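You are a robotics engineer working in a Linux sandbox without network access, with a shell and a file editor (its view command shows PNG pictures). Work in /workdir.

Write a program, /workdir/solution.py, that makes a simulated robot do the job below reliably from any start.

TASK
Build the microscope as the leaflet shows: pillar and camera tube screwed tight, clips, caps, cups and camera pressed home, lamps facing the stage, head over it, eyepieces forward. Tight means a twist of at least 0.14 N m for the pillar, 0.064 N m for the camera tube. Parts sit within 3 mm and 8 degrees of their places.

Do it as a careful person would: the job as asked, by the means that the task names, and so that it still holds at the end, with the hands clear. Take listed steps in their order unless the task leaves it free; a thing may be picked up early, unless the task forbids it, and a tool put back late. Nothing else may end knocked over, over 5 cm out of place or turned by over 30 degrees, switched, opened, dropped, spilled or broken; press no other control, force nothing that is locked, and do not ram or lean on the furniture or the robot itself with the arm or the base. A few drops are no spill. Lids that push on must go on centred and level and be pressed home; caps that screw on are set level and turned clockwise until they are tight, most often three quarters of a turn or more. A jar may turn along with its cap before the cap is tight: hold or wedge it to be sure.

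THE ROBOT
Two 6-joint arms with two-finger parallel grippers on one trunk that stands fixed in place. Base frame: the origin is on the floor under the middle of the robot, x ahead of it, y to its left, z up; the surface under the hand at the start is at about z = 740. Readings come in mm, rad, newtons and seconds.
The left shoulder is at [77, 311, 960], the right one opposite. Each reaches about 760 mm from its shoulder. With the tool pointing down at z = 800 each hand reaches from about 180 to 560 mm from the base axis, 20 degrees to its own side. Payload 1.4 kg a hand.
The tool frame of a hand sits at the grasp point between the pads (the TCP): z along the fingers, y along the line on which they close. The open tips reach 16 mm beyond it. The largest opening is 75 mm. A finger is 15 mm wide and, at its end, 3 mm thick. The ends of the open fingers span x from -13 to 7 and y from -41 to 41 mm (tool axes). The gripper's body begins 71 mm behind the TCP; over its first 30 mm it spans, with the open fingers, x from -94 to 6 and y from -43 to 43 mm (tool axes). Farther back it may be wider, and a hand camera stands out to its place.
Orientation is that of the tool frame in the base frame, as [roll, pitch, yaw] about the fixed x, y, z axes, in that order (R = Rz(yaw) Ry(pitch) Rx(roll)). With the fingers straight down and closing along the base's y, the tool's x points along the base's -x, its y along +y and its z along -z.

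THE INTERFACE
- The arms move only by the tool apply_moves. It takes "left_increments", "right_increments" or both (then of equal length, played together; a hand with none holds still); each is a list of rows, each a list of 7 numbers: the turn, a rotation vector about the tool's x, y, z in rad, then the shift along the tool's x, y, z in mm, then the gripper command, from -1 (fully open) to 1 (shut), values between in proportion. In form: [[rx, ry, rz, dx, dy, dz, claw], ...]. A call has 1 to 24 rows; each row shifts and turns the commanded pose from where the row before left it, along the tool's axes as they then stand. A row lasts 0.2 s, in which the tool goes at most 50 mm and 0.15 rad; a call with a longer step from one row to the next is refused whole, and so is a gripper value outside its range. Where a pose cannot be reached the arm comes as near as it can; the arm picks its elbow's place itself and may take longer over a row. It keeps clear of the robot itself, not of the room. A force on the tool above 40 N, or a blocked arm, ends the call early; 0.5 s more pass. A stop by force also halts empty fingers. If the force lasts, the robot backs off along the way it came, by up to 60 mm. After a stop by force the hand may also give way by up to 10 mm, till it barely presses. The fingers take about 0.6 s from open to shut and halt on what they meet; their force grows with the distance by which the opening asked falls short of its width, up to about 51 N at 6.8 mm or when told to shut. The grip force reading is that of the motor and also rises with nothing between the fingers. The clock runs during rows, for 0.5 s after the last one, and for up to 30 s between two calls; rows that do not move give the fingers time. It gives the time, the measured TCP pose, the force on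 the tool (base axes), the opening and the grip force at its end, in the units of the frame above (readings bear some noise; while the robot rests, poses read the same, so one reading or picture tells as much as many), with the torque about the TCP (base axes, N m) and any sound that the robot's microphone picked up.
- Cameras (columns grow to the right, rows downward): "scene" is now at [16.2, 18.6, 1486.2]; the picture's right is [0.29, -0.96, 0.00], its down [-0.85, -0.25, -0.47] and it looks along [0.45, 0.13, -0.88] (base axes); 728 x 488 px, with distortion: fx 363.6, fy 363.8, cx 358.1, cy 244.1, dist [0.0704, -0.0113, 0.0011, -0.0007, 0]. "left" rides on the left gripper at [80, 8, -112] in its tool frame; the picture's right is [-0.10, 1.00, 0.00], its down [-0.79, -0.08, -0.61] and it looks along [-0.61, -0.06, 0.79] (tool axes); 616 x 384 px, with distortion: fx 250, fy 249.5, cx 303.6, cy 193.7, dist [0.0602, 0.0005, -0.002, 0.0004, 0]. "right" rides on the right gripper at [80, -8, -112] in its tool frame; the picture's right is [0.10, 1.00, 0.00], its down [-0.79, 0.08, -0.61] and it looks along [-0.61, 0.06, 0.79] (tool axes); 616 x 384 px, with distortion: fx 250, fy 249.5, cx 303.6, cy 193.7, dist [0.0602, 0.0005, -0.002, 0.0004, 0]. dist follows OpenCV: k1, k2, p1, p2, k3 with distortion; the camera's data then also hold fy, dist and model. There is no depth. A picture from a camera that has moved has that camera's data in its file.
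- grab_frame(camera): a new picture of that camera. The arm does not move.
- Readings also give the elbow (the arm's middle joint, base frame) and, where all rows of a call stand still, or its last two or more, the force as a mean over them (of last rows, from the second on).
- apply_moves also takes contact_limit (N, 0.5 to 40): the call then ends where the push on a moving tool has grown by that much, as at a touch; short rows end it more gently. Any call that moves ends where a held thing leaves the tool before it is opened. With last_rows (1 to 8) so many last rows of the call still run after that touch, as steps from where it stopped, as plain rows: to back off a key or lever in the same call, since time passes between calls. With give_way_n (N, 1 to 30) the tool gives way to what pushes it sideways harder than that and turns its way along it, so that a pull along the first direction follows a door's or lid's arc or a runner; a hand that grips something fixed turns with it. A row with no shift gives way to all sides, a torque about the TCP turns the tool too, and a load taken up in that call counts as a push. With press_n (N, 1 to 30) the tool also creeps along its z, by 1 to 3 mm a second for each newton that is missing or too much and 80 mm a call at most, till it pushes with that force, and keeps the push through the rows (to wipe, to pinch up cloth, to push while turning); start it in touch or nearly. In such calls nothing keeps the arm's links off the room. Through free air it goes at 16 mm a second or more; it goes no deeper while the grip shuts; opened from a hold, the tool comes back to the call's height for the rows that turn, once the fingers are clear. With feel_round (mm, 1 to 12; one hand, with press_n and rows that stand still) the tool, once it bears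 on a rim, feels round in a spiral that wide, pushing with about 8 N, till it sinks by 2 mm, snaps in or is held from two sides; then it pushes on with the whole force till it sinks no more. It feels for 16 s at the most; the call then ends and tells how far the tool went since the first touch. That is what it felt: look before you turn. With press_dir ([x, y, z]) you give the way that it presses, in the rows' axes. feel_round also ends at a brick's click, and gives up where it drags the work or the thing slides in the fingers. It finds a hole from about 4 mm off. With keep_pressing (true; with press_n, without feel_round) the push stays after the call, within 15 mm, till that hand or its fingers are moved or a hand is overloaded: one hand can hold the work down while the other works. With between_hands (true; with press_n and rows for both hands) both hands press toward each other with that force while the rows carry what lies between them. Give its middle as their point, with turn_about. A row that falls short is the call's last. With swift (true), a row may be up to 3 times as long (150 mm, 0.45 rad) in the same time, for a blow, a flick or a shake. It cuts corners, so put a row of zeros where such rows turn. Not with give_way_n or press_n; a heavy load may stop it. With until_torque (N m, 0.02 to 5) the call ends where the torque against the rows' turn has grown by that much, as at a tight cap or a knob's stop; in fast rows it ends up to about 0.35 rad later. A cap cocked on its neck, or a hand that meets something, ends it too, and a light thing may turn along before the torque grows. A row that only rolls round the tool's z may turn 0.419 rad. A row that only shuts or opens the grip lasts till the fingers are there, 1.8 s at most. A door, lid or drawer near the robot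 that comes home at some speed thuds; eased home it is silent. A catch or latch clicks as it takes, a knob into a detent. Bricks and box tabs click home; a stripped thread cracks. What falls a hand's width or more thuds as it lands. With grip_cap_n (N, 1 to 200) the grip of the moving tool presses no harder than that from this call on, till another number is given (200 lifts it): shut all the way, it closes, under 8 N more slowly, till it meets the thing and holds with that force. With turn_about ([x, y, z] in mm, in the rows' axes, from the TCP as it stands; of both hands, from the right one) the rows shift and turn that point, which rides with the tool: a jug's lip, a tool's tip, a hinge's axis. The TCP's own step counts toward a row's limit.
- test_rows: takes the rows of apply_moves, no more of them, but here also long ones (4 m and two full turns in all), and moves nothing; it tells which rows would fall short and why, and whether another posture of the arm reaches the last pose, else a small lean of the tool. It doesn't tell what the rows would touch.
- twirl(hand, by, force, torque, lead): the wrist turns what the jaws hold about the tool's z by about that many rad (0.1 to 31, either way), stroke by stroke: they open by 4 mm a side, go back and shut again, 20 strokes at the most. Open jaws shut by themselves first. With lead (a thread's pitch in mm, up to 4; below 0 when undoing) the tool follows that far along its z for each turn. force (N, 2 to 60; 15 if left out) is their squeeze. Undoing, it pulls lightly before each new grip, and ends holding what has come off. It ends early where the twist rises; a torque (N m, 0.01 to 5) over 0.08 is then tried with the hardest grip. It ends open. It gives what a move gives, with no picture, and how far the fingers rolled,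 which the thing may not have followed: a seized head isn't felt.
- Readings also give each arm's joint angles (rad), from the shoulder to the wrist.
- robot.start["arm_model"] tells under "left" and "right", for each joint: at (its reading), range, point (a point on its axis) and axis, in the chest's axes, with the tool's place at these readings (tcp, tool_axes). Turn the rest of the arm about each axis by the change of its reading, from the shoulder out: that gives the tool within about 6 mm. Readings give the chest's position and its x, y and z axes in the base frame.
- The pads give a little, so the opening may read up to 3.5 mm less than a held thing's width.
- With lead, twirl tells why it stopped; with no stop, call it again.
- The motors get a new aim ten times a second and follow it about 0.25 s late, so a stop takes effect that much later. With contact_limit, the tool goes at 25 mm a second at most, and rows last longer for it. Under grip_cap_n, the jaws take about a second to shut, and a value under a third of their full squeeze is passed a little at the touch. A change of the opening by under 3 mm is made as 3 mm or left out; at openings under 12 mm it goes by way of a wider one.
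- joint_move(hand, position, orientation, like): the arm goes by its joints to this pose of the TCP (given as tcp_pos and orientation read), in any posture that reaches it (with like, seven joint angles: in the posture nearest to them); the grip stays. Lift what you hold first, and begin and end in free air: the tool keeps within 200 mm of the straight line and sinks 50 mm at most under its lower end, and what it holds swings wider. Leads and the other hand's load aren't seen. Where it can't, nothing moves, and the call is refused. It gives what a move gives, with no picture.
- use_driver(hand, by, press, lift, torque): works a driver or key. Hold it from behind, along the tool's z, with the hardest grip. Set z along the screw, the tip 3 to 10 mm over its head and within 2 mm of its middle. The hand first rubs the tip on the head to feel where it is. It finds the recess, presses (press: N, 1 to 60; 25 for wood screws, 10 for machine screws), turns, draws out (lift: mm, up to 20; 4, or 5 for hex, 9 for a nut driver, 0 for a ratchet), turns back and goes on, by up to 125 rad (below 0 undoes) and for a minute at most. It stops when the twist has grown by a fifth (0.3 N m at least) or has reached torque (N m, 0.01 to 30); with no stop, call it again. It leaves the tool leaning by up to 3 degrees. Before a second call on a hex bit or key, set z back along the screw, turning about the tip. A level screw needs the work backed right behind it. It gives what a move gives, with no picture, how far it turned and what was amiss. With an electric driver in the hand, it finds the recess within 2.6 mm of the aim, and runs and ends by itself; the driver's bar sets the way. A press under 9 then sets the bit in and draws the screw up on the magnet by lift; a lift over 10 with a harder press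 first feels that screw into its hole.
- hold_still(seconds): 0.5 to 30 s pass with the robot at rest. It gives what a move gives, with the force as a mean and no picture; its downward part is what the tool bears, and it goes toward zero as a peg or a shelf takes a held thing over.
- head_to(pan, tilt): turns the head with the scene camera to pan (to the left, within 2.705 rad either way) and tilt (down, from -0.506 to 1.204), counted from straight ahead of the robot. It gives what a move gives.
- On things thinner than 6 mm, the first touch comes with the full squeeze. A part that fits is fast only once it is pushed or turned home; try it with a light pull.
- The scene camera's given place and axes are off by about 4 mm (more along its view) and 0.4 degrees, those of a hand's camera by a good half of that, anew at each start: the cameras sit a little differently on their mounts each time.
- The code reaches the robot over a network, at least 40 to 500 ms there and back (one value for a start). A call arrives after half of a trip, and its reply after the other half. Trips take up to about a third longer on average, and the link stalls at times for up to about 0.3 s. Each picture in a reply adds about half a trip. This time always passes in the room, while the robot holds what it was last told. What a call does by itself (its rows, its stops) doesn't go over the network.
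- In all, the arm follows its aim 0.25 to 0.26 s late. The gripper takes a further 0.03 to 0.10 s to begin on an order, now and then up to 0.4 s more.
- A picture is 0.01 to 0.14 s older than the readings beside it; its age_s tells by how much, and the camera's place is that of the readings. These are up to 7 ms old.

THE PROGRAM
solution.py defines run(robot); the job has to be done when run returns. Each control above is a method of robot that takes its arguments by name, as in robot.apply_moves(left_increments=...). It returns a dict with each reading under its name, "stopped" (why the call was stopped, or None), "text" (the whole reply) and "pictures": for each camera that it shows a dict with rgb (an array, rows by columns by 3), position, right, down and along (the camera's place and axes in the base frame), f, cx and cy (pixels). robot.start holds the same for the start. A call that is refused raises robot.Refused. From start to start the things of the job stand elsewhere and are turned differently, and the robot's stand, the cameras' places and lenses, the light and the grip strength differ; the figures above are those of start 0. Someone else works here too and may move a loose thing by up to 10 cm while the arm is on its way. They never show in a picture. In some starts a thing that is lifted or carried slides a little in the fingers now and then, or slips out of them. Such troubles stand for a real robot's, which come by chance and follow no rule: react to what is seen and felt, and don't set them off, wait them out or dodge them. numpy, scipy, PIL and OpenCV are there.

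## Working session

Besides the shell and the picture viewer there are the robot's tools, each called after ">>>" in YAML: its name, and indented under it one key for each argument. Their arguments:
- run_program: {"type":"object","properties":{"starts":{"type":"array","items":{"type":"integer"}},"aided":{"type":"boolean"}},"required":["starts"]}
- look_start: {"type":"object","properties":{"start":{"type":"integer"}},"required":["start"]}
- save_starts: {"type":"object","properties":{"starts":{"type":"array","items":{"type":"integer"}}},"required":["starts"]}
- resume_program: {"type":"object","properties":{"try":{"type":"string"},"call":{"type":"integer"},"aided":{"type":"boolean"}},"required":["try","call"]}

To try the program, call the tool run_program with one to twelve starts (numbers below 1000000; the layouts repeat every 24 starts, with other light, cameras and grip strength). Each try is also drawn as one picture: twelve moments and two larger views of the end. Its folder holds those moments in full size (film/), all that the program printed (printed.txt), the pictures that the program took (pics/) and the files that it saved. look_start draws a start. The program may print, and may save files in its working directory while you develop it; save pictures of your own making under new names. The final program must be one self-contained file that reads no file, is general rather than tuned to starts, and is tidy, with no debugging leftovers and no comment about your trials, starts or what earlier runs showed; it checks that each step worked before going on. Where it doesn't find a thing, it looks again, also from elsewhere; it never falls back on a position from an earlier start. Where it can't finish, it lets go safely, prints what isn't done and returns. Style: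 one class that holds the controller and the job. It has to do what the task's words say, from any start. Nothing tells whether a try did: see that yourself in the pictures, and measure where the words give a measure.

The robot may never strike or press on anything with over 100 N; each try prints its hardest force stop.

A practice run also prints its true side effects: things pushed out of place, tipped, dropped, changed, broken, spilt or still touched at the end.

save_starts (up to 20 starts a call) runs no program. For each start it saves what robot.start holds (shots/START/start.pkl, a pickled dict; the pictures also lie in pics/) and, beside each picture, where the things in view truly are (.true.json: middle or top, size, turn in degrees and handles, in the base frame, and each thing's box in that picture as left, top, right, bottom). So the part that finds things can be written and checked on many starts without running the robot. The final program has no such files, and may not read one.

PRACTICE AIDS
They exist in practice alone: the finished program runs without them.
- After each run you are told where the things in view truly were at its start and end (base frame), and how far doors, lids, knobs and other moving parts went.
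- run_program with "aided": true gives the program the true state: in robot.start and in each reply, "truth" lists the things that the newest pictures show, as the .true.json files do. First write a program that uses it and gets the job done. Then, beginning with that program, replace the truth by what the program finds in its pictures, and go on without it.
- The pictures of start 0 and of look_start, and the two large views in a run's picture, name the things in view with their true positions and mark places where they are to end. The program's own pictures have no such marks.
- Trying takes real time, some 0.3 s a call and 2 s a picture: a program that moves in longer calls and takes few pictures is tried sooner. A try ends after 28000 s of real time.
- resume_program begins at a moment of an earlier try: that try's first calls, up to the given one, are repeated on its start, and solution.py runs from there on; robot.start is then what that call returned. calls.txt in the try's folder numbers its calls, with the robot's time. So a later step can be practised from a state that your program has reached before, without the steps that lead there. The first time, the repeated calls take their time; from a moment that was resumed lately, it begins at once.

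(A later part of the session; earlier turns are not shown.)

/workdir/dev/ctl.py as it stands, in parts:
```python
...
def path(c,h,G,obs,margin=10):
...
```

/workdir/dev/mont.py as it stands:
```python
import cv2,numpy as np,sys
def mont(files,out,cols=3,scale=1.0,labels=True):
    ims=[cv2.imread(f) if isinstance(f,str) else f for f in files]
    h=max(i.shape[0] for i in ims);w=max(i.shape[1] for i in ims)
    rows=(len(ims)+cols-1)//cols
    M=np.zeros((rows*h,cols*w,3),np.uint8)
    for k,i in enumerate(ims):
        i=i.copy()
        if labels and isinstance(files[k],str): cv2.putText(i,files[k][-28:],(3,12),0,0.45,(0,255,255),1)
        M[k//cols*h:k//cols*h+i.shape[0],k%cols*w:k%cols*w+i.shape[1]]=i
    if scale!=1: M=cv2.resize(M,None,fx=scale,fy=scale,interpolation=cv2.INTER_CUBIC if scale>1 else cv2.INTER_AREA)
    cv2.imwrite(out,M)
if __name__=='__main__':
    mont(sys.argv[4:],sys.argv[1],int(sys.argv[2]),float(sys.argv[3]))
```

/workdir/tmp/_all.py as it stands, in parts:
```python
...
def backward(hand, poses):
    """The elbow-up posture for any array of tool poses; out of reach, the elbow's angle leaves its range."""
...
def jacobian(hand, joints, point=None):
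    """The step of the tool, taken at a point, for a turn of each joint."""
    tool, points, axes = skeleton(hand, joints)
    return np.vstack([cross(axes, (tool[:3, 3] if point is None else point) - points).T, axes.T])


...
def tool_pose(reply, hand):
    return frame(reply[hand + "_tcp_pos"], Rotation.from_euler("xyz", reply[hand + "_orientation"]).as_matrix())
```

```bash
cd /workdir; cat > /tmp/k.py <<'E'
import sys;sys.path.insert(0,'/workdir/dev')
from lib import *
import matplotlib; matplotlib.use('Agg')
E
python /tmp/k.py 2>&1 | tail -1
cat > /tmp/k.py <<'E'
import sys;sys.path.insert(0,'/workdir/dev')
from lib import *
np.set_printoptions(precision=1,suppress=True,linewidth=220)
for run in ['008_start23','008_start2']:
  L=pickle.load(open(f'runs/{run}/log.pkl','rb')); print(run); pq=None; n=0
  for i,e in enumerate(L):
    h=e['h'];r=e['r']; M=tool_pose(r,h); q=backward(h,M); qc=backward(h,e['cmd']); J=jacobian(h,q); J[:3]/=1000
    tau=J.T@np.r_[r[h+'_wrist_force'],r[h+'_wrist_torque']]
    show = (e['tag'] in('push','touch','press','up') or (e['tag']=='hold' and i>250)) or (run[-1]=='3' and i<62)
    if show: print(i,e['tag'],'lag',(qc-q)*1e3,'dq',(q-pq)*1e3 if pq is not None else '','tau',np.round(tau,2).tolist(),*(['F',np.array(r[h+'_wrist_force']),'p',M[:3,3],'t',round(r['clock'],1),r['stopped']] if i>200 else []))
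    pq=q
E
python /tmp/k.py
```

```text
ModuleNotFoundError: No module named 'matplotlib'
008_start23
0 jm lag [-6.2 -1.7 11.6 -6.  -9.1  6. ] dq  tau [-0.0, -0.13, -0.56, -0.35, 0.04, -0.05]
1 jm lag [ -4.6 -14.1  14.3  -0.8   2.9  -4. ] dq [598.5 115.2 -86.2 -23.8  27.7 206.1] tau [0.03, -0.26, -1.14, -0.78, -0.06, 0.02]
2 go lag [ -2.8  22.4 -24.6  14.5  -6.5  -6.4] dq [-484.3  770.  -709.3   25.2  -20.5 -177.4] tau [0.2, 1.03, 2.05, 1.54, -0.11, 0.1]
3 ramp lag [ -2.6  21.8 -23.1  13.7  -6.5  -6.3] dq [-0.1  0.6 -1.5  0.8 -0.  -0.1] tau [0.44, 0.35, 1.25, 1.14, -0.16, 0.06]
4 ramp lag [ -1.1  14.3 -12.4   8.5  -4.9  -2.7] dq [  2.5  11.4 -14.8   9.2   2.4   0.5] tau [-0.01, 1.3, 2.42, 1.78, -0.0, 0.06]
5 ramp lag [ 1.6 10.1 -5.3  1.6  0.7  2.1] dq [  1.2   8.3 -11.1  10.9  -1.6  -0.8] tau [0.19, 0.6, 1.47, 1.22, -0.11, 0.05]
6 ramp lag [ 4.3 13.5 -8.   4.8  4.6  4.8] dq [ 1.3  0.6 -1.3  0.8  0.1  1.3] tau [-0.31, 0.18, 0.78, 0.73, 0.14, -0.04]
7 ramp lag [ 5.5 10.  -6.   3.7  4.   7. ] dq [ 2.8  7.6 -6.   5.2  4.6  1.8] tau [-0.41, 0.05, 0.72, 0.78, 0.14, -0.09]
8 ramp lag [ 5.8 13.3 -9.2  7.6  7.7  7.3] dq [ 3.7  0.7 -0.8  0.1  0.3  3.7] tau [0.07, 0.12, 0.29, 0.24, -0.01, -0.03]
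9 ramp lag [ 6.6  8.8 -3.6  1.4 11.1 10.1] dq [ 3.3  8.4 -9.6 10.2  0.6  1.2] tau [-0.24, 0.68, 1.22, 0.91, 0.01, -0.01]
10 ramp lag [ 4.5 11.5 -7.3  3.7  5.1  3.1] dq [ 6.1  1.4 -0.3  1.7 10.  11. ] tau [-0.51, 0.85, 1.48, 1.06, 0.17, -0.04]
11 ramp lag [ 6.6 10.1 -4.3 -1.1  9.7  5.3] dq [ 1.8  5.3 -7.   8.7 -0.6  1.8] tau [-0.13, 1.27, 2.52, 1.92, -0.0, -0.03]
12 ramp lag [ 6.1  8.6 -1.  -2.5  5.4  6.8] dq [ 4.5  5.6 -7.2  5.4  8.3  2.5] tau [-0.42, 1.21, 2.34, 1.76, 0.13, -0.07]
13 ramp lag [  7.4  15.6 -10.1   7.5  10.4   9. ] dq [ 2.8 -3.1  5.1 -6.  -1.   1.8] tau [-0.33, -0.07, -0.38, -0.37, 0.12, -0.04]
14 ramp lag [ 3.5 10.1 -4.2  1.1  6.4  5.1] dq [-0.1  1.5 -1.9  2.4  0.1 -0.1] tau [-0.07, 0.53, 1.08, 0.83, -0.06, 0.02]
15 ramp lag [ 0.8  5.7  0.4 -3.2  2.3  0.4] dq [-1.3  0.4 -0.7  0.3  0.1  0.7] tau [0.05, 0.53, 1.1, 0.86, -0.11, 0.03]
16 ramp lag [-1.5  2.2  4.3 -4.6 -0.6 -3.9] dq [-1.7 -0.5  0.1 -2.6 -1.1  0.3] tau [-0.06, -0.51, -0.49, -0.17, -0.02, 0.03]
17 ramp lag [-4.7 -1.3  7.1 -7.9 -4.6 -7.1] dq [-0.8 -0.5  1.2 -0.7 -0.1 -0.8] tau [-0.26, 0.34, 0.41, 0.25, 0.07, 0.01]
18 ramp lag [ -7.2  -5.    6.4  -3.4  -8.4 -10.6] dq [-1.5 -0.2  4.8 -8.5 -0.2 -0.5] tau [0.08, -0.37, -0.88, -0.73, -0.05, 0.04]
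19 ramp lag [ -5.7  -9.4  11.9  -8.6  -7.1 -11.1] dq [-5.5  0.4 -1.5  1.2 -5.3 -3.5] tau [-0.0, -0.57, -0.84, -0.53, 0.01, 0.01]
20 ramp lag [ -6.5 -12.3  14.  -11.8 -10.9 -11.8] dq [-3.3 -1.2  1.9 -0.8 -0.3 -3.2] tau [0.04, 0.02, 0.14, 0.15, 0.02, 0.05]
21 ramp lag [ -3.6 -14.7   7.8  -7.5  -5.   -4.1] dq [ -6.8  -1.6  10.2  -8.3  -9.9 -11.8] tau [0.54, -0.06, -0.78, -0.83, -0.21, 0.05]
22 ramp lag [ -5.6 -19.7  11.1  -9.8  -8.9  -7. ] dq [-2.   1.   0.6 -1.7 -0.1 -1. ] tau [-0.01, -0.4, -0.91, -0.72, 0.03, 0.01]
23 ramp lag [ -6.1 -19.1   6.7  -5.2  -9.5  -9.5] dq [-3.5 -4.6  8.4 -8.6 -3.4 -1.5] tau [0.07, -0.01, -0.43, -0.46, 0.01, 0.02]
24 ramp lag [ -5.8 -22.1   9.5  -8.9 -14.1  -9.2] dq [-4.3 -0.9  1.2 -0.3  0.6 -4.3] tau [0.21, -0.06, -0.33, -0.33, -0.07, 0.02]
25 ramp lag [ -5.7 -18.6   7.4  -4.8  -9.9  -6.2] dq [-4.1 -7.6  6.1 -8.1 -8.2 -7. ] tau [0.16, -0.68, -1.51, -1.18, -0.02, 0.01]
26 ramp lag [-4.3 -9.5 -5.7  1.1 -9.9 -5.9] dq [ -5.4 -13.   17.1  -9.9  -4.   -4.3] tau [0.24, 0.08, -0.38, -0.46, -0.07, 0.06]
27 ramp lag [ -7.  -14.6   0.1  -3.6 -13.8  -8.6] dq [-1.3  1.1 -1.8  0.7 -0.1 -1.3] tau [0.31, -0.12, -0.33, -0.28, -0.08, 0.05]
28 ramp lag [ -6.6 -13.5  -0.7  -1.3 -13.1 -10.3] dq [-4.4 -5.1  4.8 -6.3 -4.7 -2.4] tau [0.03, -0.65, -1.48, -1.18, -0.0, 0.08]
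29 ramp lag [ -6.2 -14.9   3.4  -3.5 -10.7  -5. ] dq [-4.4 -2.5 -0.1 -1.8 -6.4 -9.3] tau [0.34, -0.53, -1.38, -1.15, -0.13, 0.06]
30 ramp lag [ -6.5 -16.2   5.8  -7.5 -16.2  -5.3] dq [-3.7 -2.7  1.6 -0.   1.5 -3.6] tau [0.28, -0.48, -1.01, -0.78, -0.09, 0.08]
31 ramp lag [ -5.1 -17.    7.1  -9.2  -6.9  -8.9] dq [ -5.5  -3.2   2.7  -2.4 -13.3  -0.5] tau [0.18, -0.35, -1.25, -1.13, -0.04, -0.0]
32 ramp lag [ -5.  -21.6  12.  -13.6 -10.4  -8.8] dq [-4.1  0.5 -0.8  0.5 -0.5 -4. ] tau [0.58, 0.44, 0.53, 0.29, -0.18, 0.08]
33 ramp lag [ -3.3 -13.6  -2.4  -3.2  -6.5  -3.2] dq [ -5.7 -12.   18.3 -14.4  -8.   -9.6] tau [-0.11, -0.96, -1.71, -1.22, 0.06, -0.03]
34 ramp lag [ -1.3 -11.6  -5.2  -0.4  -4.5  -1.2] dq [ 0.  -0.   0.8 -0.8  0.   0. ] tau [0.1, 0.01, -0.4, -0.46, 0.01, 0.03]
35 ramp lag [-0.7 -7.7 -8.5  3.2 -3.4 -0.6] dq [ 1.4 -1.9  1.3 -1.6  1.   1.4] tau [-0.15, -0.37, -1.19, -1.05, 0.05, -0.03]
36 ramp lag [ 1.4 -6.9 -7.7  3.4  0.7  2.4] dq [-0.   1.2 -2.8  1.8 -2.1 -1. ] tau [0.33, -0.3, -0.98, -0.84, -0.11, 0.01]
37 ramp lag [  0.4  -5.4 -10.2   4.7  -0.6   3.4] dq [3.  0.5 0.5 0.7 3.3 1. ] tau [0.01, -0.13, -0.14, -0.09, -0.03, -0.02]
38 ramp lag [  1.8  -3.9 -11.4   6.4   1.3   4.8] dq [ 0.6  0.5 -0.8  0.3  0.1  0.6] tau [-0.02, -0.25, -0.68, -0.56, -0.0, -0.03]
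39 ramp lag [  3.8  -1.9 -13.4   8.4   3.3   6.8] dq [0. 0. 0. 0. 0. 0.] tau [0.05, -0.26, -0.59, -0.45, -0.02, -0.02]
40 ramp lag [  4.2   0.8 -15.8   5.1   3.9   9.3] dq [ 1.6 -0.8  0.4  5.3  1.4 -0.5] tau [-0.21, 0.32, 0.59, 0.45, 0.09, -0.01]
41 ramp lag [  5.    2.9 -18.7   8.    5.7  10.1] dq [ 1.2 -0.1  0.9 -0.9  0.1  1.2] tau [-0.25, 0.07, 0.01, -0.04, 0.12, -0.03]
42 ramp lag [  5.1   4.1 -17.9   6.4   6.5   3.3] dq [ 1.9  0.8 -2.8  3.6  1.2  8.8] tau [-0.2, 0.42, 0.73, 0.51, 0.06, -0.04]
43 ramp lag [  4.6   5.1 -17.    6.6   8.4   3.8] dq [ 2.5  1.1 -2.9  1.8  0.2  1.5] tau [0.1, 0.86, 1.72, 1.27, -0.04, -0.01]
44 ramp lag [  4.    8.1 -19.    9.6  10.2   3.2] dq [ 2.6 -1.  -0.  -1.   0.1  2.6] tau [-0.19, 0.36, 0.62, 0.43, 0.07, -0.05]
45 ramp lag [ 3.9  8.1 -7.5  3.5  7.7  7. ] dq [  2.1   2.  -13.4   8.1   4.5  -1.9] tau [-0.27, 0.36, 1.25, 1.12, 0.09, 0.0]
46 ramp lag [ 5.6  9.8 -8.7  4.9  9.7  8.7] dq [ 0.3  0.3 -0.9  0.6  0.   0.3] tau [-0.14, 0.05, 0.09, 0.07, 0.03, -0.01]
47 ramp lag [  7.6  11.8 -10.7   6.9  11.7  10.7] dq [0. 0. 0. 0. 0. 0.] tau [-0.17, 0.12, 0.4, 0.39, 0.03, -0.03]
48 ramp lag [  7.2  12.7 -10.5   7.9  13.4  10.4] dq [ 2.4  1.1 -2.2  1.   0.3  2.4] tau [-0.1, -0.12, -0.32, -0.25, 0.05, -0.04]
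49 ramp lag [  3.3  14.1 -12.4   9.4   5.    1.5] dq [ 5.9  0.6 -0.1  0.6 10.4 10.9] tau [0.04, 0.72, 0.79, 0.35, -0.02, -0.05]
50 ramp lag [  5.4  12.3 -11.    4.8   6.5   3.7] dq [-0.1  3.8 -3.4  6.6  0.5 -0.2] tau [0.41, 0.62, 1.12, 0.79, -0.13, 0.01]
51 ramp lag [  5.4  13.9 -12.7   6.8  10.4   4.6] dq [ 2.   0.5 -0.4  0.  -1.9  1. ] tau [-0.01, 0.23, 0.84, 0.76, -0.01, 0.03]
52 ramp lag [  5.   17.1 -15.8  10.7  12.2   4.3] dq [ 2.3 -1.2  1.1 -1.9  0.1  2.3] tau [-0.11, -0.13, 0.16, 0.27, 0.02, -0.03]
53 ramp lag [  3.5  18.  -16.8  11.5   5.2   6.7] dq [ 3.6  1.1 -1.   1.2  9.1 -0.4] tau [-0.28, -0.09, 0.52, 0.65, 0.06, -0.03]
54 ramp lag [  4.2  19.9 -18.7  13.5   7.    7.5] dq [ 1.2  0.  -0.1  0.   0.1  1.2] tau [-0.73, 0.1, 0.17, 0.1, 0.26, -0.1]
55 ramp lag [  3.9  22.1 -24.8  14.5   8.7   9.2] dq [ 2.4 -0.1  4.1  1.   0.4  0.3] tau [-0.35, 1.07, 2.21, 1.69, 0.12, -0.02]
56 ramp lag [  5.8  23.5 -25.6  14.8  10.5  10.1] dq [ 0.1  0.6 -1.3  1.7  0.2  1.1] tau [-0.55, 0.33, 0.55, 0.39, 0.21, -0.07]
57 ramp lag [  6.8  21.5 -26.2  12.6  11.2   4.3] dq [ 1.   4.  -1.3  4.2  1.3  7.9] tau [-0.13, 0.79, 1.14, 0.68, 0.03, -0.03]
58 hold lag [  6.5  20.6 -25.2  12.4  11.5   6.9] dq [ 0.3  0.9 -1.1  0.2 -0.3 -2.6] tau [0.01, 0.29, 0.88, 0.75, -0.02, -0.03]
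59 rand lag [  5.2  -4.2 -25.    0.8  10.5   6.6] dq [  9.8  -2.6 -30.8 -54.5  30.6  41.8] tau [-0.1, 0.36, 0.56, 0.41, -0.01, -0.01]
60 rand lag [  6.3  15.  -12.6  12.9  -5.7  -1.6] dq [ 10.    3.9  62.7  83.9 -81.1   1.6] tau [-0.2, 0.49, 1.32, 1.06, 0.2, 0.0]
61 rand lag [ -2.1  -0.2 -23.6   1.6   8.9  -5.9] dq [ -5.4  -2.1 -10.3 -24.1  33.1 -43.2] tau [0.25, 0.64, 0.92, 0.59, -0.19, 0.05]
251 push lag [ 2.3 14.7 -6.6  4.6  7.4 -3.2] dq [  0.2   9.   11.2 -20.2   0.    0.2] tau [-0.03, -0.12, -0.01, 0.08, -0.02, -0.03] F [-0.2 -0.1  0.5] p [414.2 229.3 800.7] t 261.6 None
252 push lag [  1.9  16.6 -10.9   7.    7.4  -3.7] dq [  0.4   7.9  10.  -17.9   0.    0.4] tau [-0.06, -0.56, -0.58, -0.19, 0.02, -0.01] F [ 1.  -0.4  1.2] p [413.6 229.6 795.5] t 262.3 None
253 push lag [  2.2  18.2 -11.    5.6   7.4  -3.4] dq [ -0.3   8.5   5.4 -13.9  -0.   -0.3] tau [0.1, -0.27, -0.09, 0.12, -0.09, 0.06] F [0.  0.4 1. ] p [413.5 229.5 791.1] t 263.1 None
254 push lag [ 1.2 14.7 -9.1  4.2  7.7 -2.4] dq [  1.   13.8   3.  -13.9  -0.3  -1. ] tau [-0.23, -0.21, -0.02, 0.11, 0.08, -0.04] F [-0.4 -0.6  0.8] p [413.4 229.9 785.3] t 263.8 None
255 push lag [ 0.  14.9 -7.1  5.   7.4 -3.5] dq [  1.2  10.3   2.5 -15.8   0.3   1.2] tau [0.0, -0.56, -0.19, 0.18, -0.05, 0.02] F [-0.2  0.1  1.9] p [414.5 230.1 780.7] t 264.6 None
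256 push lag [ 0.2 17.6 -5.5  0.6  7.4 -3.4] dq [ -0.2   8.    2.6 -10.6  -0.   -0.2] tau [-0.16, -0.97, -0.62, -0.0, 0.06, -0.0] F [ 0.4 -0.5  2.6] p [414.6 230.  777.1] t 265.4 None
257 push lag [  0.3  29.1  -4.1 -10.2   7.2  -3.2] dq [-0.1 -0.5  2.4 -3.9  0.2 -0.1] tau [-0.25, -1.72, -0.9, 0.14, 0.08, -0.03] F [ 0.  -0.7  4.9] p [414.7 229.9 776.7] t 266.1 None
258 push lag [  0.3  39.7  -1.  -23.9   7.2  -3.2] dq [ 0.   0.6  0.3 -0.9  0.   0. ] tau [-0.17, -2.36, -1.06, 0.34, 0.02, 0.01] F [-0.5 -0.3  7. ] p [414.7 229.9 776.4] t 266.9 None
259 push lag [  0.3  50.    1.6 -36.9   7.2  -3.2] dq [ 0.   1.1  0.4 -1.5  0.   0. ] tau [-0.17, -3.07, -1.16, 0.66, 0.02, -0.01] F [-1.3 -0.2  9.6] p [414.7 229.9 775.9] t 267.7 None
260 push lag [  0.6  61.5   3.6 -50.4   7.2  -2.9] dq [-0.3  0.2  0.6 -0.8 -0.  -0.3] tau [-0.07, -3.94, -1.26, 1.07, -0.05, -0.0] F [-2.3  0.3 12.8] p [414.6 229.8 775.7] t 268.4 None
261 push lag [  0.7  70.8   8.2 -66.3   7.4  -2.9] dq [-0.1  2.5 -2.4  1.8 -0.2 -0.1] tau [-0.32, -4.56, -1.51, 1.16, 0.03, -0.06] F [-2.7 -0.4 14.6] p [414.6 229.8 775.3] t 269.2 None
262 push lag [  0.4  81.   10.6 -78.9   7.4  -3.2] dq [ 0.3  1.8 -0.5 -1.3  0.   0.3] tau [-0.47, -5.57, -1.97, 1.27, 0.08, -0.05] F [-3.  -0.7 17.5] p [414.8 229.9 774.7] t 270.0 None
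263 push lag [  0.4  90.7  15.1 -95.    7.6  -3.2] dq [-0.   2.6 -3.   2.4 -0.2 -0. ] tau [-0.55, -6.43, -2.2, 1.57, 0.13, -0.06] F [-3.6 -0.8 20.4] p [414.9 229.9 774.4] t 270.7 None
264 push lag [   1.3  102.3   16.7 -109.2    7.7   -2.3] dq [-0.9  0.9 -0.4  0.6 -0.1 -0.9] tau [-0.41, -6.52, -1.77, 1.96, 0.06, -0.06] F [-5.2 -0.1 21.4] p [414.7 229.6 774.2] t 271.5 None
265 push lag [  0.2  79.2  14.8 -84.3   7.7  -3.3] dq [ 1.  -1.7 -0.7  2.4  0.   1. ] tau [-0.79, -5.37, -2.05, 1.11, 0.23, -0.04] F [-2.5 -1.6 16.6] p [414.8 230.  775. ] t 272.2 None
266 push lag [  0.6  57.2  10.7 -57.2   7.6  -2.9] dq [-0.4 -1.9 -0.   1.   0.1 -0.4] tau [-0.59, -4.94, -2.84, 0.19, 0.16, -0.04] F [ 1.  -1.8 13.6] p [414.9 229.8 775.7] t 273.0 None
267 push lag [  0.5  36.    5.  -30.2   7.6  -3.1] dq [ 0.2 -1.9  0.1  1.8  0.   0.2] tau [-0.47, -3.54, -2.56, -0.33, 0.12, -0.03] F [ 2.5 -1.8  8.8] p [414.8 229.9 776.4] t 273.8 None
268 push lag [-0.6 15.5 -2.  -2.9  5.6 -4.1] dq [ 1.  -1.7 -0.2  2.1  2.   1. ] tau [-0.0, -1.43, -1.39, -0.46, -0.06, 0.03] F [ 2.3 -0.4  2.9] p [414.7 230.  777.1] t 274.5 None
269 push lag [-0.6 -4.  -9.9 21.5  5.9 -4.2] dq [ 0.  -1.9 -0.7  5.6 -0.3  0. ] tau [-0.16, -0.46, -1.04, -0.69, 0.04, -0.02] F [ 2.6 -1.  -0.2] p [414.  230.2 778.1] t 275.3 None
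270 push lag [ -0.4 -12.7 -20.2  16.5   7.2  -4. ] dq [ -0.1 -11.6   0.1  35.5  -1.3  -0.1] tau [0.1, 0.51, -0.12, -0.44, -0.06, 0.04] F [ 1.2  0.1 -2.3] p [407.7 231.7 783.6] t 276.1 None
271 push lag [ -0.1  -8.2 -24.1  15.9   7.2  -3.7] dq [ -0.3 -23.9  -7.8  31.7   0.   -0.3] tau [-0.2, 0.75, 1.03, 0.44, 0.11, -0.08] F [-2.5 -0.2 -1.3] p [407.1 231.7 794.4] t 276.8 None
273 touch lag [  0.7  39.6   5.5 -32.3   7.4  -2.9] dq [ -0.6  35.5  10.4 -74.   -0.4  -0.6] tau [0.01, -0.21, -0.07, 0.07, -0.02, -0.02] F [-0.1  0.   0.7] p [415.1 229.7 777.8] t 279.8 stopped in row 1 (left hand): the force on the tool changed by as much as was asked; the commanded pose now lies on the row's line, as far along as the tool got
274 press lag [-0.  -2.8 -1.6  6.4 -0.2 -0. ] dq [ 0.   2.8  1.6 -6.4  0.2  0. ] tau [-0.28, -1.92, -0.41, 0.68, 0.08, -0.01] F [-2.  -0.3  6.5] p [415.5 229.6 776.3] t 283.4 None
275 hold lag [-0.  -2.8 -1.6  6.4 -0.2 -0. ] dq [0. 0. 0. 0. 0. 0.] tau [-0.18, -2.07, -0.75, 0.44, -0.0, -0.02] F [-1.1 -0.3  6.4] p [415.5 229.6 776.3] t 284.4 None
276 press lag [-0.2 -6.5 -0.6  7.  -0.  -0.2] dq [ 0.1  3.7 -1.1 -0.6 -0.2  0.1] tau [-0.19, -4.76, -1.41, 1.32, 0.01, -0.01] F [-3.4  0.2 15.4] p [415.4 229.7 775.2] t 288.0 None
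277 hold lag [-0.2 -6.5 -0.6  7.  -0.  -0.2] dq [0. 0. 0. 0. 0. 0.] tau [-0.3, -4.3, -0.67, 1.77, 0.05, -0.04] F [-5.1  0.2 15.1] p [415.4 229.7 775.2] t 289.1 None
278 press lag [ -0.  -22.   17.9  -7.8   1.1  -0. ] dq [ -0.2  15.5 -18.4  14.9  -1.1  -0.1] tau [0.02, -9.18, -3.52, 1.9, -0.15, -0.0] F [-3.3  0.7 28.2] p [416.  229.7 773.6] t 292.7 None
279 hold lag [ -0.  -22.   17.9  -7.8   1.1  -0. ] dq [0. 0. 0. 0. 0. 0.] tau [-0.43, -9.03, -3.23, 2.09, 0.09, -0.03] F [-4.2 -0.3 28.2] p [416.  229.7 773.6] t 293.8 None
280 up lag [ -0.5 -64.5 -55.3 126.8  -0.7  -0.5] dq [  0.5 -13.6  10.3  -3.6   0.7   0.5] tau [-0.54, -4.59, -3.21, -0.32, 0.17, -0.05] F [ 2.9 -2.1 11.6] p [415.5 229.9 776.4] t 294.6 None
284 push lag [  5.1   8.2  11.3 -16.5  10.    5.5] dq [  1.1  19.8   3.6 -23.3   0.6   0.9] tau [-0.35, -0.28, -0.38, -0.15, 0.15, -0.04] F [ 0.4 -1.1  0.7] p [415.2 228.2 801.1] t 301.4 None
285 push lag [  5.6   8.8  14.9 -20.8  10.3   6. ] dq [ -0.5  16.6   1.5 -18.2  -0.3  -0.5] tau [-0.12, -0.56, -0.39, -0.11, 0.03, -0.04] F [-0.2 -0.4  1.8] p [415.9 227.9 796.8] t 302.1 None
286 push lag [  3.6   9.2  10.4 -16.7   9.3   6. ] dq [  2.   17.3   9.2 -26.4   1.    0. ] tau [-0.22, -0.54, -0.28, -0.05, 0.11, -0.06] F [-0.5 -0.6  1.9] p [415.2 228.6 791.1] t 302.9 None
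287 push lag [  3.7   8.   11.9 -19.    9.6   5.9] dq [ -0.1  19.2   2.8 -20.   -0.3   0. ] tau [0.3, -0.37, -0.4, -0.15, -0.15, 0.01] F [0.6 0.6 1. ] p [415.2 228.6 785.8] t 303.7 None
288 push lag [  4.9  13.6  10.6 -15.3   8.2   4.1] dq [ -1.2  12.8   5.2 -25.9   1.4   1.8] tau [-0.09, -0.51, 0.14, 0.19, 0.06, -0.1] F [-1.7 -0.1  2.6] p [416.4 227.8 782.7] t 304.6 None
289 push lag [  4.4  27.5  10.2 -18.8   8.4   3.6] dq [  0.4   4.8   3.8 -18.7  -0.2   0.5] tau [-0.03, -0.39, 0.35, 0.26, -0.01, 0.0] F [-2.1  0.3  2.3] p [418.1 227.7 782. ] t 305.4 None
290 push lag [  4.   43.1   9.6 -22.6   9.1   4.1] dq [  0.4   3.4   3.5 -18.1  -0.7  -0.4] tau [-0.02, -2.59, -0.94, -0.16, 0.02, -0.02] F [-3.   0.5  9.5] p [420.  227.6 781.8] t 306.1 None
291 push lag [  3.4  54.9  14.5 -28.2   8.5   2.7] dq [  0.6   7.5  -2.3 -16.2   0.6   1.3] tau [-0.33, -3.53, -0.41, 0.2, 0.16, -0.08] F [-7.2  0.4 14.2] p [423.2 227.2 781.5] t 306.9 None
292 push lag [  4.5  67.5  14.6 -24.8   9.4   3.2] dq [ -1.1   7.    1.9 -25.1  -0.9  -0.5] tau [-0.23, -3.75, -0.88, -0.1, 0.12, -0.01] F [-6.1  0.6 14.1] p [426.5 226.3 781.3] t 307.7 None
293 push lag [  4.3  84.5  17.3 -18.4  18.3   1.9] dq [  0.2   2.9  -1.1 -27.9  -8.9   1.3] tau [0.26, -0.37, -0.63, -0.3, -0.17, 0.03] F [1.3 0.3 0.5] p [432.7 226.8 783.7] t 308.8 stopped in row 1 (left hand): the force on the tool passed its limit at 40 N (the readings are from after the stop); the commanded pose is now the measured one
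295 touch lag [  2.9  76.3  14.  -84.5  -2.3   3.1] dq [ -1.2  52.6   6.9 -81.8  -1.   -1.7] tau [-0.03, -0.28, -0.53, -0.31, -0.0, 0.02] F [ 1.  -0.3  0.1] p [414.2 227.2 783. ] t 311.9 stopped in row 1 (left hand): the force on the tool changed by as much as was asked; the commanded pose now lies on the row's line, as far along as the tool got
296 press lag [-1.6 -6.9 -0.8 14.6 -2.2 -1.7] dq [  1.6   6.9   0.8 -14.6   2.2   1.7] tau [-0.01, -1.97, -0.13, 0.23, 0.01, -0.05] F [-4.3  0.7  8.3] p [415.9 227.2 781.9] t 315.5 None
297 hold lag [-1.6 -6.9 -0.8 14.6 -2.2 -1.7] dq [0. 0. 0. 0. 0. 0.] tau [-0.13, -2.31, -0.36, 0.15, 0.09, -0.07] F [-4.4  0.4  9.4] p [415.9 227.2 781.9] t 316.6 None
298 press lag [ -1.  -30.9  -2.1  88.1  -2.3  -1.7] dq [ -0.7  23.9   1.2 -73.5   0.1  -0. ] tau [-0.37, -4.22, -1.2, -0.25, 0.21, -0.05] F [-6.2  0.2 15.4] p [427.  224.9 781.1] t 320.1 None
299 hold lag [ -1.  -30.9  -2.1  88.1  -2.3  -1.7] dq [0. 0. 0. 0. 0. 0.] tau [0.01, -4.55, -1.19, -0.19, 0.07, -0.02] F [-6.8  1.4 16.9] p [427.  224.9 781.1] t 321.2 None
300 press lag [  0.1 -37.7  -1.7 130.6  -4.1  -0.3] dq [ -1.1   6.8  -0.4 -42.5   1.7  -1.3] tau [0.17, -0.16, -0.1, -0.06, -0.09, 0.02] F [0.  0.4 0.4] p [434.8 222.7 783.7] t 322.4 stopped in row 4 (left hand): the force on the tool passed its limit at 40 N (the readings are from after the stop); the commanded pose is now the measured one
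301 hold lag [  1.2 -37.6  -1.9 131.   -1.4   0.5] dq [-1.1 -0.1  0.2 -0.4 -2.7 -0.8] tau [-0.19, -0.21, -0.06, -0.03, 0.1, -0.02] F [-0.4 -0.4  0.7] p [434.8 222.7 783.7] t 323.5 None
302 up lag [ -2.  -17.9 -10.    5.7  -0.2  -1. ] dq [   2.  -120.1  -30.   172.3    0.2    1. ] tau [-0.51, 0.84, 0.74, 0.28, 0.21, -0.07] F [-0.5 -1.3 -2.4] p [429.8 224.4 815. ] t 324.2 None
008_start2
251 push lag [ -3.8  19.8 -11.1   4.4  10.7  -2.4] dq [  0.3   8.7   7.1 -14.2  -1.5   0.3] tau [-0.14, 0.0, 0.85, 0.92, 0.01, 0.03] F [-2.9  1.9  1.4] p [397.2  27.9 802.6] t 288.4 None
252 push lag [ -2.8  20.5 -12.9   5.5  10.7  -1.4] dq [ -1.    6.7   8.7 -15.4  -0.   -1. ] tau [0.05, -0.62, -0.46, -0.09, -0.0, -0.03] F [ 0.6 -0.4  1.3] p [396.8  27.6 797.5] t 289.2 None
253 push lag [-1.5 18.2 -8.3  1.2 10.1 -2.1] dq [-1.3  9.9  1.8 -9.8  0.7  0.7] tau [0.28, -0.24, 0.2, 0.39, -0.16, 0.07] F [-0.5  1.3  1.2] p [396.5  27.  792.7] t 290.1 None
254 push lag [-3.7 17.6 -6.6  0.3 10.1 -2.3] dq [  2.2   8.6   4.3 -12.9   0.    0.2] tau [-0.12, -0.19, -0.02, 0.14, 0.04, -0.04] F [-0.3 -0.2  0.7] p [397.3  27.6 787.8] t 291.0 None
255 push lag [-2.3 22.5 -8.4  0.6  9.2 -3. ] dq [ -1.3   3.2   7.3 -14.    0.9   0.7] tau [0.13, -0.75, -0.46, -0.01, -0.06, 0.0] F [ 0.6 -0.1  1.7] p [397.2  26.8 784.5] t 291.8 None
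256 push lag [ -0.2  24.6 -16.4   3.   10.1  -0.8] dq [ -2.1   6.4  13.  -15.8  -0.9  -2.1] tau [0.26, -0.19, 0.99, 1.19, -0.13, 0.12] F [-2.9  3.2  2.5] p [395.4  27.1 778.7] t 292.7 None
257 push lag [ -0.5  35.7 -15.7  -6.9  10.8  -1.1] dq [ 0.2 -2.4  3.8 -3.3 -0.7  0.2] tau [0.36, -2.13, -1.24, -0.02, -0.05, -0.01] F [1.2 0.  4.8] p [395.5  27.3 778.8] t 293.6 None
258 push lag [ -0.   44.9 -12.5 -19.3  10.8  -0.6] dq [-0.4 -0.2  0.9 -0.6 -0.  -0.4] tau [0.24, -2.9, -1.22, 0.43, -0.01, 0.05] F [-0.2  0.9  7.3] p [395.3  27.2 778.7] t 294.4 None
259 push lag [ -0.   53.9  -9.  -31.8  10.8  -0.6] dq [ 0.   0.2  0.1 -0.3  0.   0. ] tau [0.05, -3.5, -1.33, 0.68, 0.07, 0.01] F [-1.   0.9  9.1] p [395.3  27.2 778.6] t 295.3 None
260 push lag [ -1.1  61.7  -3.9 -46.6  10.1  -1.7] dq [ 1.   1.7 -2.   2.2  0.7  1. ] tau [0.26, -4.43, -1.57, 0.97, 0.06, 0.02] F [-1.4  1.8 11.7] p [395.4  27.6 778.4] t 296.2 None
261 push lag [ -1.4  71.5  -1.5 -58.1   8.2  -2. ] dq [ 0.3 -0.2  0.4 -0.9  1.9  0.3] tau [0.54, -4.16, -1.06, 1.34, -0.08, 0.08] F [-2.2  3.3 11.7] p [395.4  27.4 778.4] t 297.1 None
262 push lag [ -0.8  81.6   0.4 -70.1   8.2  -1.4] dq [-0.6 -0.2  0.3 -0.1 -0.  -0.6] tau [0.4, -4.86, -1.52, 1.28, 0.05, 0.05] F [-2.   2.7 13.2] p [395.2  27.2 778.4] t 297.9 None
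263 push lag [ -0.8  91.6   2.  -81.7   8.2  -1.4] dq [ 0.   0.2  0.1 -0.3  0.   0. ] tau [0.0, -5.85, -1.73, 1.65, 0.19, 0.07] F [-3.3  2.7 16.1] p [395.2  27.2 778.3] t 298.8 None
264 push lag [ -1.7  99.9   5.6 -94.5   4.7  -2.3] dq [ 0.9  2.  -2.2  1.1  3.5  0.9] tau [0.67, -6.15, -0.73, 2.81, -0.06, 0.22] F [-6.1  7.  18.7] p [395.2  27.  778. ] t 299.7 None
265 push lag [ -2.1  80.9   1.  -70.8   4.7  -0.7] dq [ 0.4 -1.5  1.5 -0.1 -0.  -1.6] tau [0.87, -5.93, -2.43, 0.93, -0.13, 0.12] F [-0.1  2.7 15. ] p [395.1  27.2 778.3] t 300.6 None
266 push lag [ -2.5  61.2  -2.9 -47.2   4.7  -1.1] dq [ 0.4  0.1 -1.   0.9  0.   0.4] tau [0.59, -4.28, -2.02, 0.41, -0.07, 0.03] F [ 0.7  1.1 10.4] p [395.3  27.3 778.5] t 301.5 None
267 push lag [ -2.9  41.8  -7.6 -23.1   4.7  -1.5] dq [ 0.4  0.8 -2.   1.2  0.   0.4] tau [0.53, -3.29, -2.12, -0.27, -0.16, 0.04] F [ 2.5 -0.4  7. ] p [395.6  27.3 778.6] t 302.4 None
268 push lag [ -2.7  23.6 -14.4   1.8   4.7  -1.3] dq [-0.2  0.5 -1.8  1.3 -0.  -0.2] tau [0.68, -1.83, -1.43, -0.43, -0.22, 0.05] F [ 2.7 -0.1  3.4] p [395.7  27.1 778.8] t 303.2 None
269 push lag [ -4.4   6.6 -21.6  15.7   4.1  -3. ] dq [ 1.8  0.4 -3.3 13.2  0.6  1.7] tau [-0.05, -0.3, -0.53, -0.39, 0.01, -0.05] F [ 1.1 -1.1  0. ] p [394.4  29.  779.8] t 304.1 None
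270 push lag [ -3.   -8.4 -29.8  18.7   4.1  -1.7] dq [-1.4 -0.5 -4.1 24.9 -0.1 -1.4] tau [-0.08, 1.18, 1.58, 0.94, -0.05, 0.05] F [-3.4  2.5 -1.1] p [390.4  31.2 781.9] t 304.9 None
271 push lag [ -4.2 -11.1 -28.6  20.2   4.1  -2.9] dq [  1.2 -11.8 -15.6  27.3  -0.    1.2] tau [0.05, 0.78, 0.18, -0.31, -0.08, 0.0] F [ 0.6 -0.3 -2.3] p [391.2  31.3 790.9] t 305.8 None
273 touch lag [ -3.2  39.2  -2.4 -21.2   4.   -1.9] dq [ -0.8  13.5  19.9 -68.6   0.1  -0.8] tau [-0.48, -0.09, -0.15, -0.11, 0.16, -0.02] F [-0.3 -1.1  0. ] p [397.   26.3 778.5] t 308.9 stopped in row 1 (left hand): the force on the tool changed by as much as was asked; the commanded pose now lies on the row's line, as far along as the tool got
274 press lag [-0.3  0.  -1.3  1.3 -0.  -0.3] dq [ 0.3 -0.   1.3 -1.3  0.   0.3] tau [0.17, -3.01, -1.37, 0.34, -0.02, 0.02] F [0.  0.5 7.4] p [397.   26.5 778.2] t 312.6 None
275 hold lag [-0.3  0.  -1.3  1.3 -0.  -0.3] dq [0. 0. 0. 0. 0. 0.] tau [0.42, -2.56, -1.16, 0.3, -0.09, 0.03] F [0.4 0.9 6.3] p [397.   26.5 778.2] t 313.8 None
276 press lag [-0.3  1.2 -3.6  3.1 -1.9 -0.3] dq [-0.1 -1.2  2.3 -1.8  1.9 -0.1] tau [0.89, -5.33, -1.41, 1.63, -0.11, 0.13] F [-2.5  4.6 14.8] p [396.7  26.3 778.2] t 317.5 None
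277 hold lag [-0.3  1.2 -3.6  3.1 -1.9 -0.3] dq [0. 0. 0. 0. 0. 0.] tau [0.12, -5.62, -1.49, 1.71, 0.19, 0.04] F [-3.8  3.3 15.6] p [396.7  26.3 778.2] t 318.7 None
278 press lag [ -4.4  -7.6   9.3  -8.2 -14.1  -2.4] dq [  4.2   8.8 -12.9  11.3  12.2   2.1] tau [0.79, -9.53, -2.23, 3.25, 0.15, 0.16] F [-6.4  7.4 27. ] p [396.6  26.2 777.7] t 322.3 None
279 hold lag [ -4.6  -8.1   9.9  -9.4 -14.5  -2.5] dq [ 0.2  0.4 -0.7  1.2  0.3  0.2] tau [0.61, -9.81, -2.33, 3.3, 0.27, 0.12] F [-6.8  7.1 27.7] p [396.5  26.3 777.7] t 323.5 None
280 up lag [ -0.5 -54.9 -59.9 115.8   0.3  -0.5] dq [ 0.5 -2.6  1.9 -0.2 -0.3  0.5] tau [0.3, -5.92, -3.75, -0.4, 0.14, -0.02] F [ 3.5 -1.9 12.7] p [396.6  26.6 778.4] t 324.4 None
284 push lag [ -0.7  12.5   6.9 -11.   -9.8   0.2] dq [ -0.8  16.4   3.7 -20.   -0.4  -0.7] tau [0.04, -0.75, -0.59, -0.2, -0.03, 0.01] F [ 0.3 -0.1  1.8] p [395.3  23.  802.9] t 331.8 None
285 push lag [ -0.8  12.7   9.8 -11.7 -10.   -0.5] dq [  0.1  12.7   1.7 -16.7   0.3   0.6] tau [0.45, -0.42, -0.26, -0.03, -0.18, 0.06] F [0.7 0.8 1.2] p [396.1  22.3 798.7] t 332.8 None
286 push lag [ -0.8  13.4   4.4 -11.3 -10.6   0.6] dq [ -0.   12.4   9.6 -17.8   0.5  -1.1] tau [-0.02, -0.5, -0.5, -0.19, 0.01, 0.01] F [ 0.5 -0.4  1.1] p [394.7  23.4 792.5] t 333.6 None
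287 push lag [ -2.3  12.    6.5 -10.2  -9.5   0.6] dq [  1.5  14.9   1.7 -18.3  -1.    0. ] tau [-0.32, -0.65, -1.13, -0.59, 0.12, -0.09] F [ 1.4 -2.2  0.6] p [395.9  23.4 787.6] t 334.5 None
288 push lag [ -0.5  11.9   7.8 -10.9 -10.6   0.3] dq [ -1.8  13.8   2.1 -16.3   1.    0.3] tau [-0.26, -0.59, -0.15, 0.08, 0.08, 0.04] F [-0.9  0.1  2. ] p [395.6  22.4 782.8] t 335.4 None
289 push lag [ -1.3  13.8   3.9  -8.8 -11.   -0.4] dq [  0.8  12.    7.  -19.1   0.4   0.7] tau [-0.19, -1.0, -0.92, -0.34, 0.05, -0.03] F [ 0.5 -1.   2.2] p [395.3  23.1 777.7] t 336.3 None
290 push lag [ -0.7  16.4  -3.8  -3.9 -10.7   0.1] dq [ -0.6  11.5  10.3 -21.7  -0.3  -0.5] tau [-0.0, -0.97, -0.69, -0.24, -0.03, -0.02] F [ 0.2 -0.2  2.3] p [394.1  23.9 772.2] t 337.2 None
291 push lag [ -0.7  18.7  -2.3  -7.7 -10.7   0.1] dq [ -0.   12.1   0.7 -12.8  -0.   -0. ] tau [0.23, -0.64, -0.31, -0.05, -0.1, 0.05] F [0.2 0.6 1.8] p [394.3  23.7 768.2] t 338.1 None
292 push lag [ -1.1  28.5   1.3 -12.1 -11.    0. ] dq [  0.4   4.8  -1.7 -12.1   0.3   0.1] tau [0.21, -0.77, 0.0, 0.18, -0.11, 0.05] F [-0.9  1.4  2.8] p [396.2  22.1 767.8] t 338.9 None
293 push lag [-0.3 36.9  2.3 -5.2 -7.   1.4] dq [ -0.8   6.4   0.6 -23.2  -4.   -1.3] tau [-0.17, -2.56, -0.86, -0.11, -0.04, 0.02] F [-2.3  1.5  7.4] p [399.1  19.8 767.3] t 339.8 None
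294 push lag [ 0.7 46.6  1.2  3.2 -5.2  1.7] dq [ -1.    5.3   2.2 -24.6  -1.8  -0.3] tau [0.45, -1.5, -0.58, -0.12, -0.16, 0.01] F [-0.3  1.6  4.2] p [401.6  17.3 767. ] t 340.6 None
295 push lag [-0.  51.6  5.3 12.2 -3.   0.2] dq [  0.7  10.2  -3.3 -25.   -2.2   1.5] tau [-0.11, -3.42, -0.15, 0.39, -0.2, 0.12] F [-5.6  4.4 11.3] p [405.6  14.6 766.2] t 341.5 None
296 push lag [-0.3 57.5  9.3 20.1  3.1  1.9] dq [  0.3   9.5  -3.7 -23.6  -6.2  -1.7] tau [-0.56, -4.29, -0.9, 0.01, -0.08, 0.04] F [-5.8  3.2 12.9] p [409.8  12.2 765.8] t 342.4 None
297 push lag [-0.2 53.7 12.4 41.8  4.2  1.3] dq [ -0.2  19.5  -3.2 -37.3  -1.1   0.6] tau [0.19, -2.83, -0.73, -0.18, -0.24, 0.04] F [-2.7  2.8  8. ] p [413.9   8.6 762.4] t 343.2 None
298 push lag [-2.4 23.8  7.5 79.3  2.9  0.3] dq [ 2.3 -1.1  4.6 -6.2  1.3  1. ] tau [-0.15, -1.9, -1.63, -0.8, -0.04, -0.08] F [ 0.8 -1.2  3.5] p [414.2   9.5 762.3] t 344.1 None
299 push lag [-0.1  0.5 10.2 88.6  2.9  0. ] dq [-2.4 -6.9 -4.6 22.8 -0.   0.2] tau [-0.43, -0.48, -1.33, -0.77, 0.18, -0.09] F [ 2.1 -2.9 -0.7] p [412.3   9.8 764. ] t 345.0 None
300 push lag [-1.7 -6.7  8.1 57.7  2.5 -0. ] dq [  1.6 -22.2  -1.3  63.7   0.4   0.1] tau [-0.0, -0.25, -0.88, -0.54, 0.0, -0.05] F [ 1.9 -1.6 -0.7] p [406.1  16.4 767. ] t 345.8 None
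301 push lag [ -0.  -15.4   3.6  17.6   4.7   1.3] dq [ -1.6 -19.8  -0.5  73.5  -2.2  -1.4] tau [-0.1, 0.68, -0.26, -0.33, 0.09, -0.03] F [ 1.7 -1.6 -2.9] p [396.8  24.4 768.3] t 346.7 None
302 push lag [  0.5 -14.   -2.    4.8   3.1   0.1] dq [ -0.5 -29.   -0.8  46.9   1.6   1.2] tau [0.5, 0.37, -0.09, -0.15, -0.18, 0.0] F [ 1.6  0.1 -1.5] p [393.   27.3 776.2] t 347.6 None
303 push lag [ -2.  -16.3 -11.2   9.5   3.3  -0.3] dq [  2.5 -24.3   1.2  29.9  -0.3   0.4] tau [0.23, 0.73, -0.08, -0.26, -0.05, -0.02] F [ 1.8 -0.8 -2.8] p [391.6  30.1 783.2] t 348.5 None
304 push lag [  0.3 -14.2  -6.9   2.2   3.1   0.1] dq [ -2.3 -27.6 -13.8  42.4   0.2  -0.4] tau [-0.38, 0.66, 0.36, 0.06, 0.18, -0.04] F [-0.4 -0.8 -1.8] p [391.4  28.9 794.5] t 349.4 None
306 touch lag [ 2.3 17.5 -0.9 -8.1  3.8  1. ] dq [  -1.1   77.    21.1 -123.8    0.5   -0.5] tau [-0.03, -0.76, -0.58, -0.2, -0.02, 0.01] F [ 0.3 -0.3  1.8] p [395.1  24.4 768.3] t 352.5 None
307 press lag [  1.5 -13.3  -1.3  49.1   2.6  -0.3] dq [ -1.5  13.3   1.3 -49.1  -2.6   0.3] tau [0.17, -2.58, -0.93, -0.14, -0.22, 0.09] F [-1.6  1.9  7.4] p [400.7  18.9 767.2] t 356.1 None
308 hold lag [  1.4 -13.5  -0.9  49.    2.5  -0.5] dq [ 0.2  0.2 -0.3  0.1  0.1  0.2] tau [-0.07, -2.18, -0.59, 0.01, -0.05, 0.01] F [-2.2  1.6  6.6] p [400.8  18.9 767.2] t 357.3 None
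309 press lag [   4.2 -105.5   12.1  273.5   17.7    1.6] dq [  -2.9   92.   -13.  -224.5  -15.2   -2.1] tau [-0.05, -3.62, -1.86, -0.86, -0.2, 0.03] F [-1.2  0.9  8.5] p [426.9  -3.9 756.8] t 361.0 None
310 hold lag [   4.2 -105.5   12.1  273.5   17.7    1.6] dq [0. 0. 0. 0. 0. 0.] tau [0.01, -3.35, -1.51, -0.69, -0.24, 0.03] F [-1.7  1.4  8.2] p [426.9  -3.9 756.8] t 362.2 None
311 press lag [   4.3 -181.2   37.3  431.3   80.    -4.5] dq [  -0.    75.6  -25.3 -157.7  -62.4    6.2] tau [0.2, -10.14, -1.23, -1.13, -1.06, 0.1] F [-14.7  12.3  28.6] p [451.4 -12.5 752.4] t 365.9 None
312 hold lag [   4.5 -181.6   36.2  434.8   80.9   -5.2] dq [-0.2  0.4  1.2 -3.5 -0.9  0.7] tau [0.32, -10.12, -1.36, -1.18, -1.07, 0.16] F [-14.   12.2  28.4] p [451.5 -12.5 752.4] t 367.0 None
313 up lag [  -0.5 -107.3   40.6   30.   -41.2    9. ] dq [  0.5 -14.6 -40.1  91.3  41.2  -9. ] tau [-0.07, -0.51, -0.05, -0.08, 0.01, -0.08] F [-1.   0.6  1.3] p [448.8 -19.3 756.8] t 368.4 stopped in row 1 (left hand): the arm was blocked (hand on something outside); the commanded pose is now the measured one
```

```bash
cd /workdir
python - <<'E'
import sys;sys.path.insert(0,'/workdir/dev')
from mont import mont
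import cv2
f=lambda p,g=0.6:(255*(cv2.imread(p)/255.)**g).astype('uint8')
a=f('/workdir/runs/007_start23/film/11_225s.png');b=f('/workdir/runs/008_start23/film/10_271s.png') if 0 else None
import glob
fs=sorted(glob.glob('/workdir/runs/008_start23/film/*'))
z=lambda i,x,y,w,h:cv2.resize(i[y:y+h,x:x+w],(900,600),interpolation=cv2.INTER_CUBIC)
mont([z(a,170,70,300,200),z(f(fs[5]),130,50,300,200),cv2.resize(f('/workdir/shots/2/pics/000_scene.png'),(900,600)),cv2.resize(f(glob.glob('/workdir/runs/007_start11/pics/*scene.png')[-1]),(900,600))],'/workdir/tmp/a.png',2)
E
```

```text
(no output)
```

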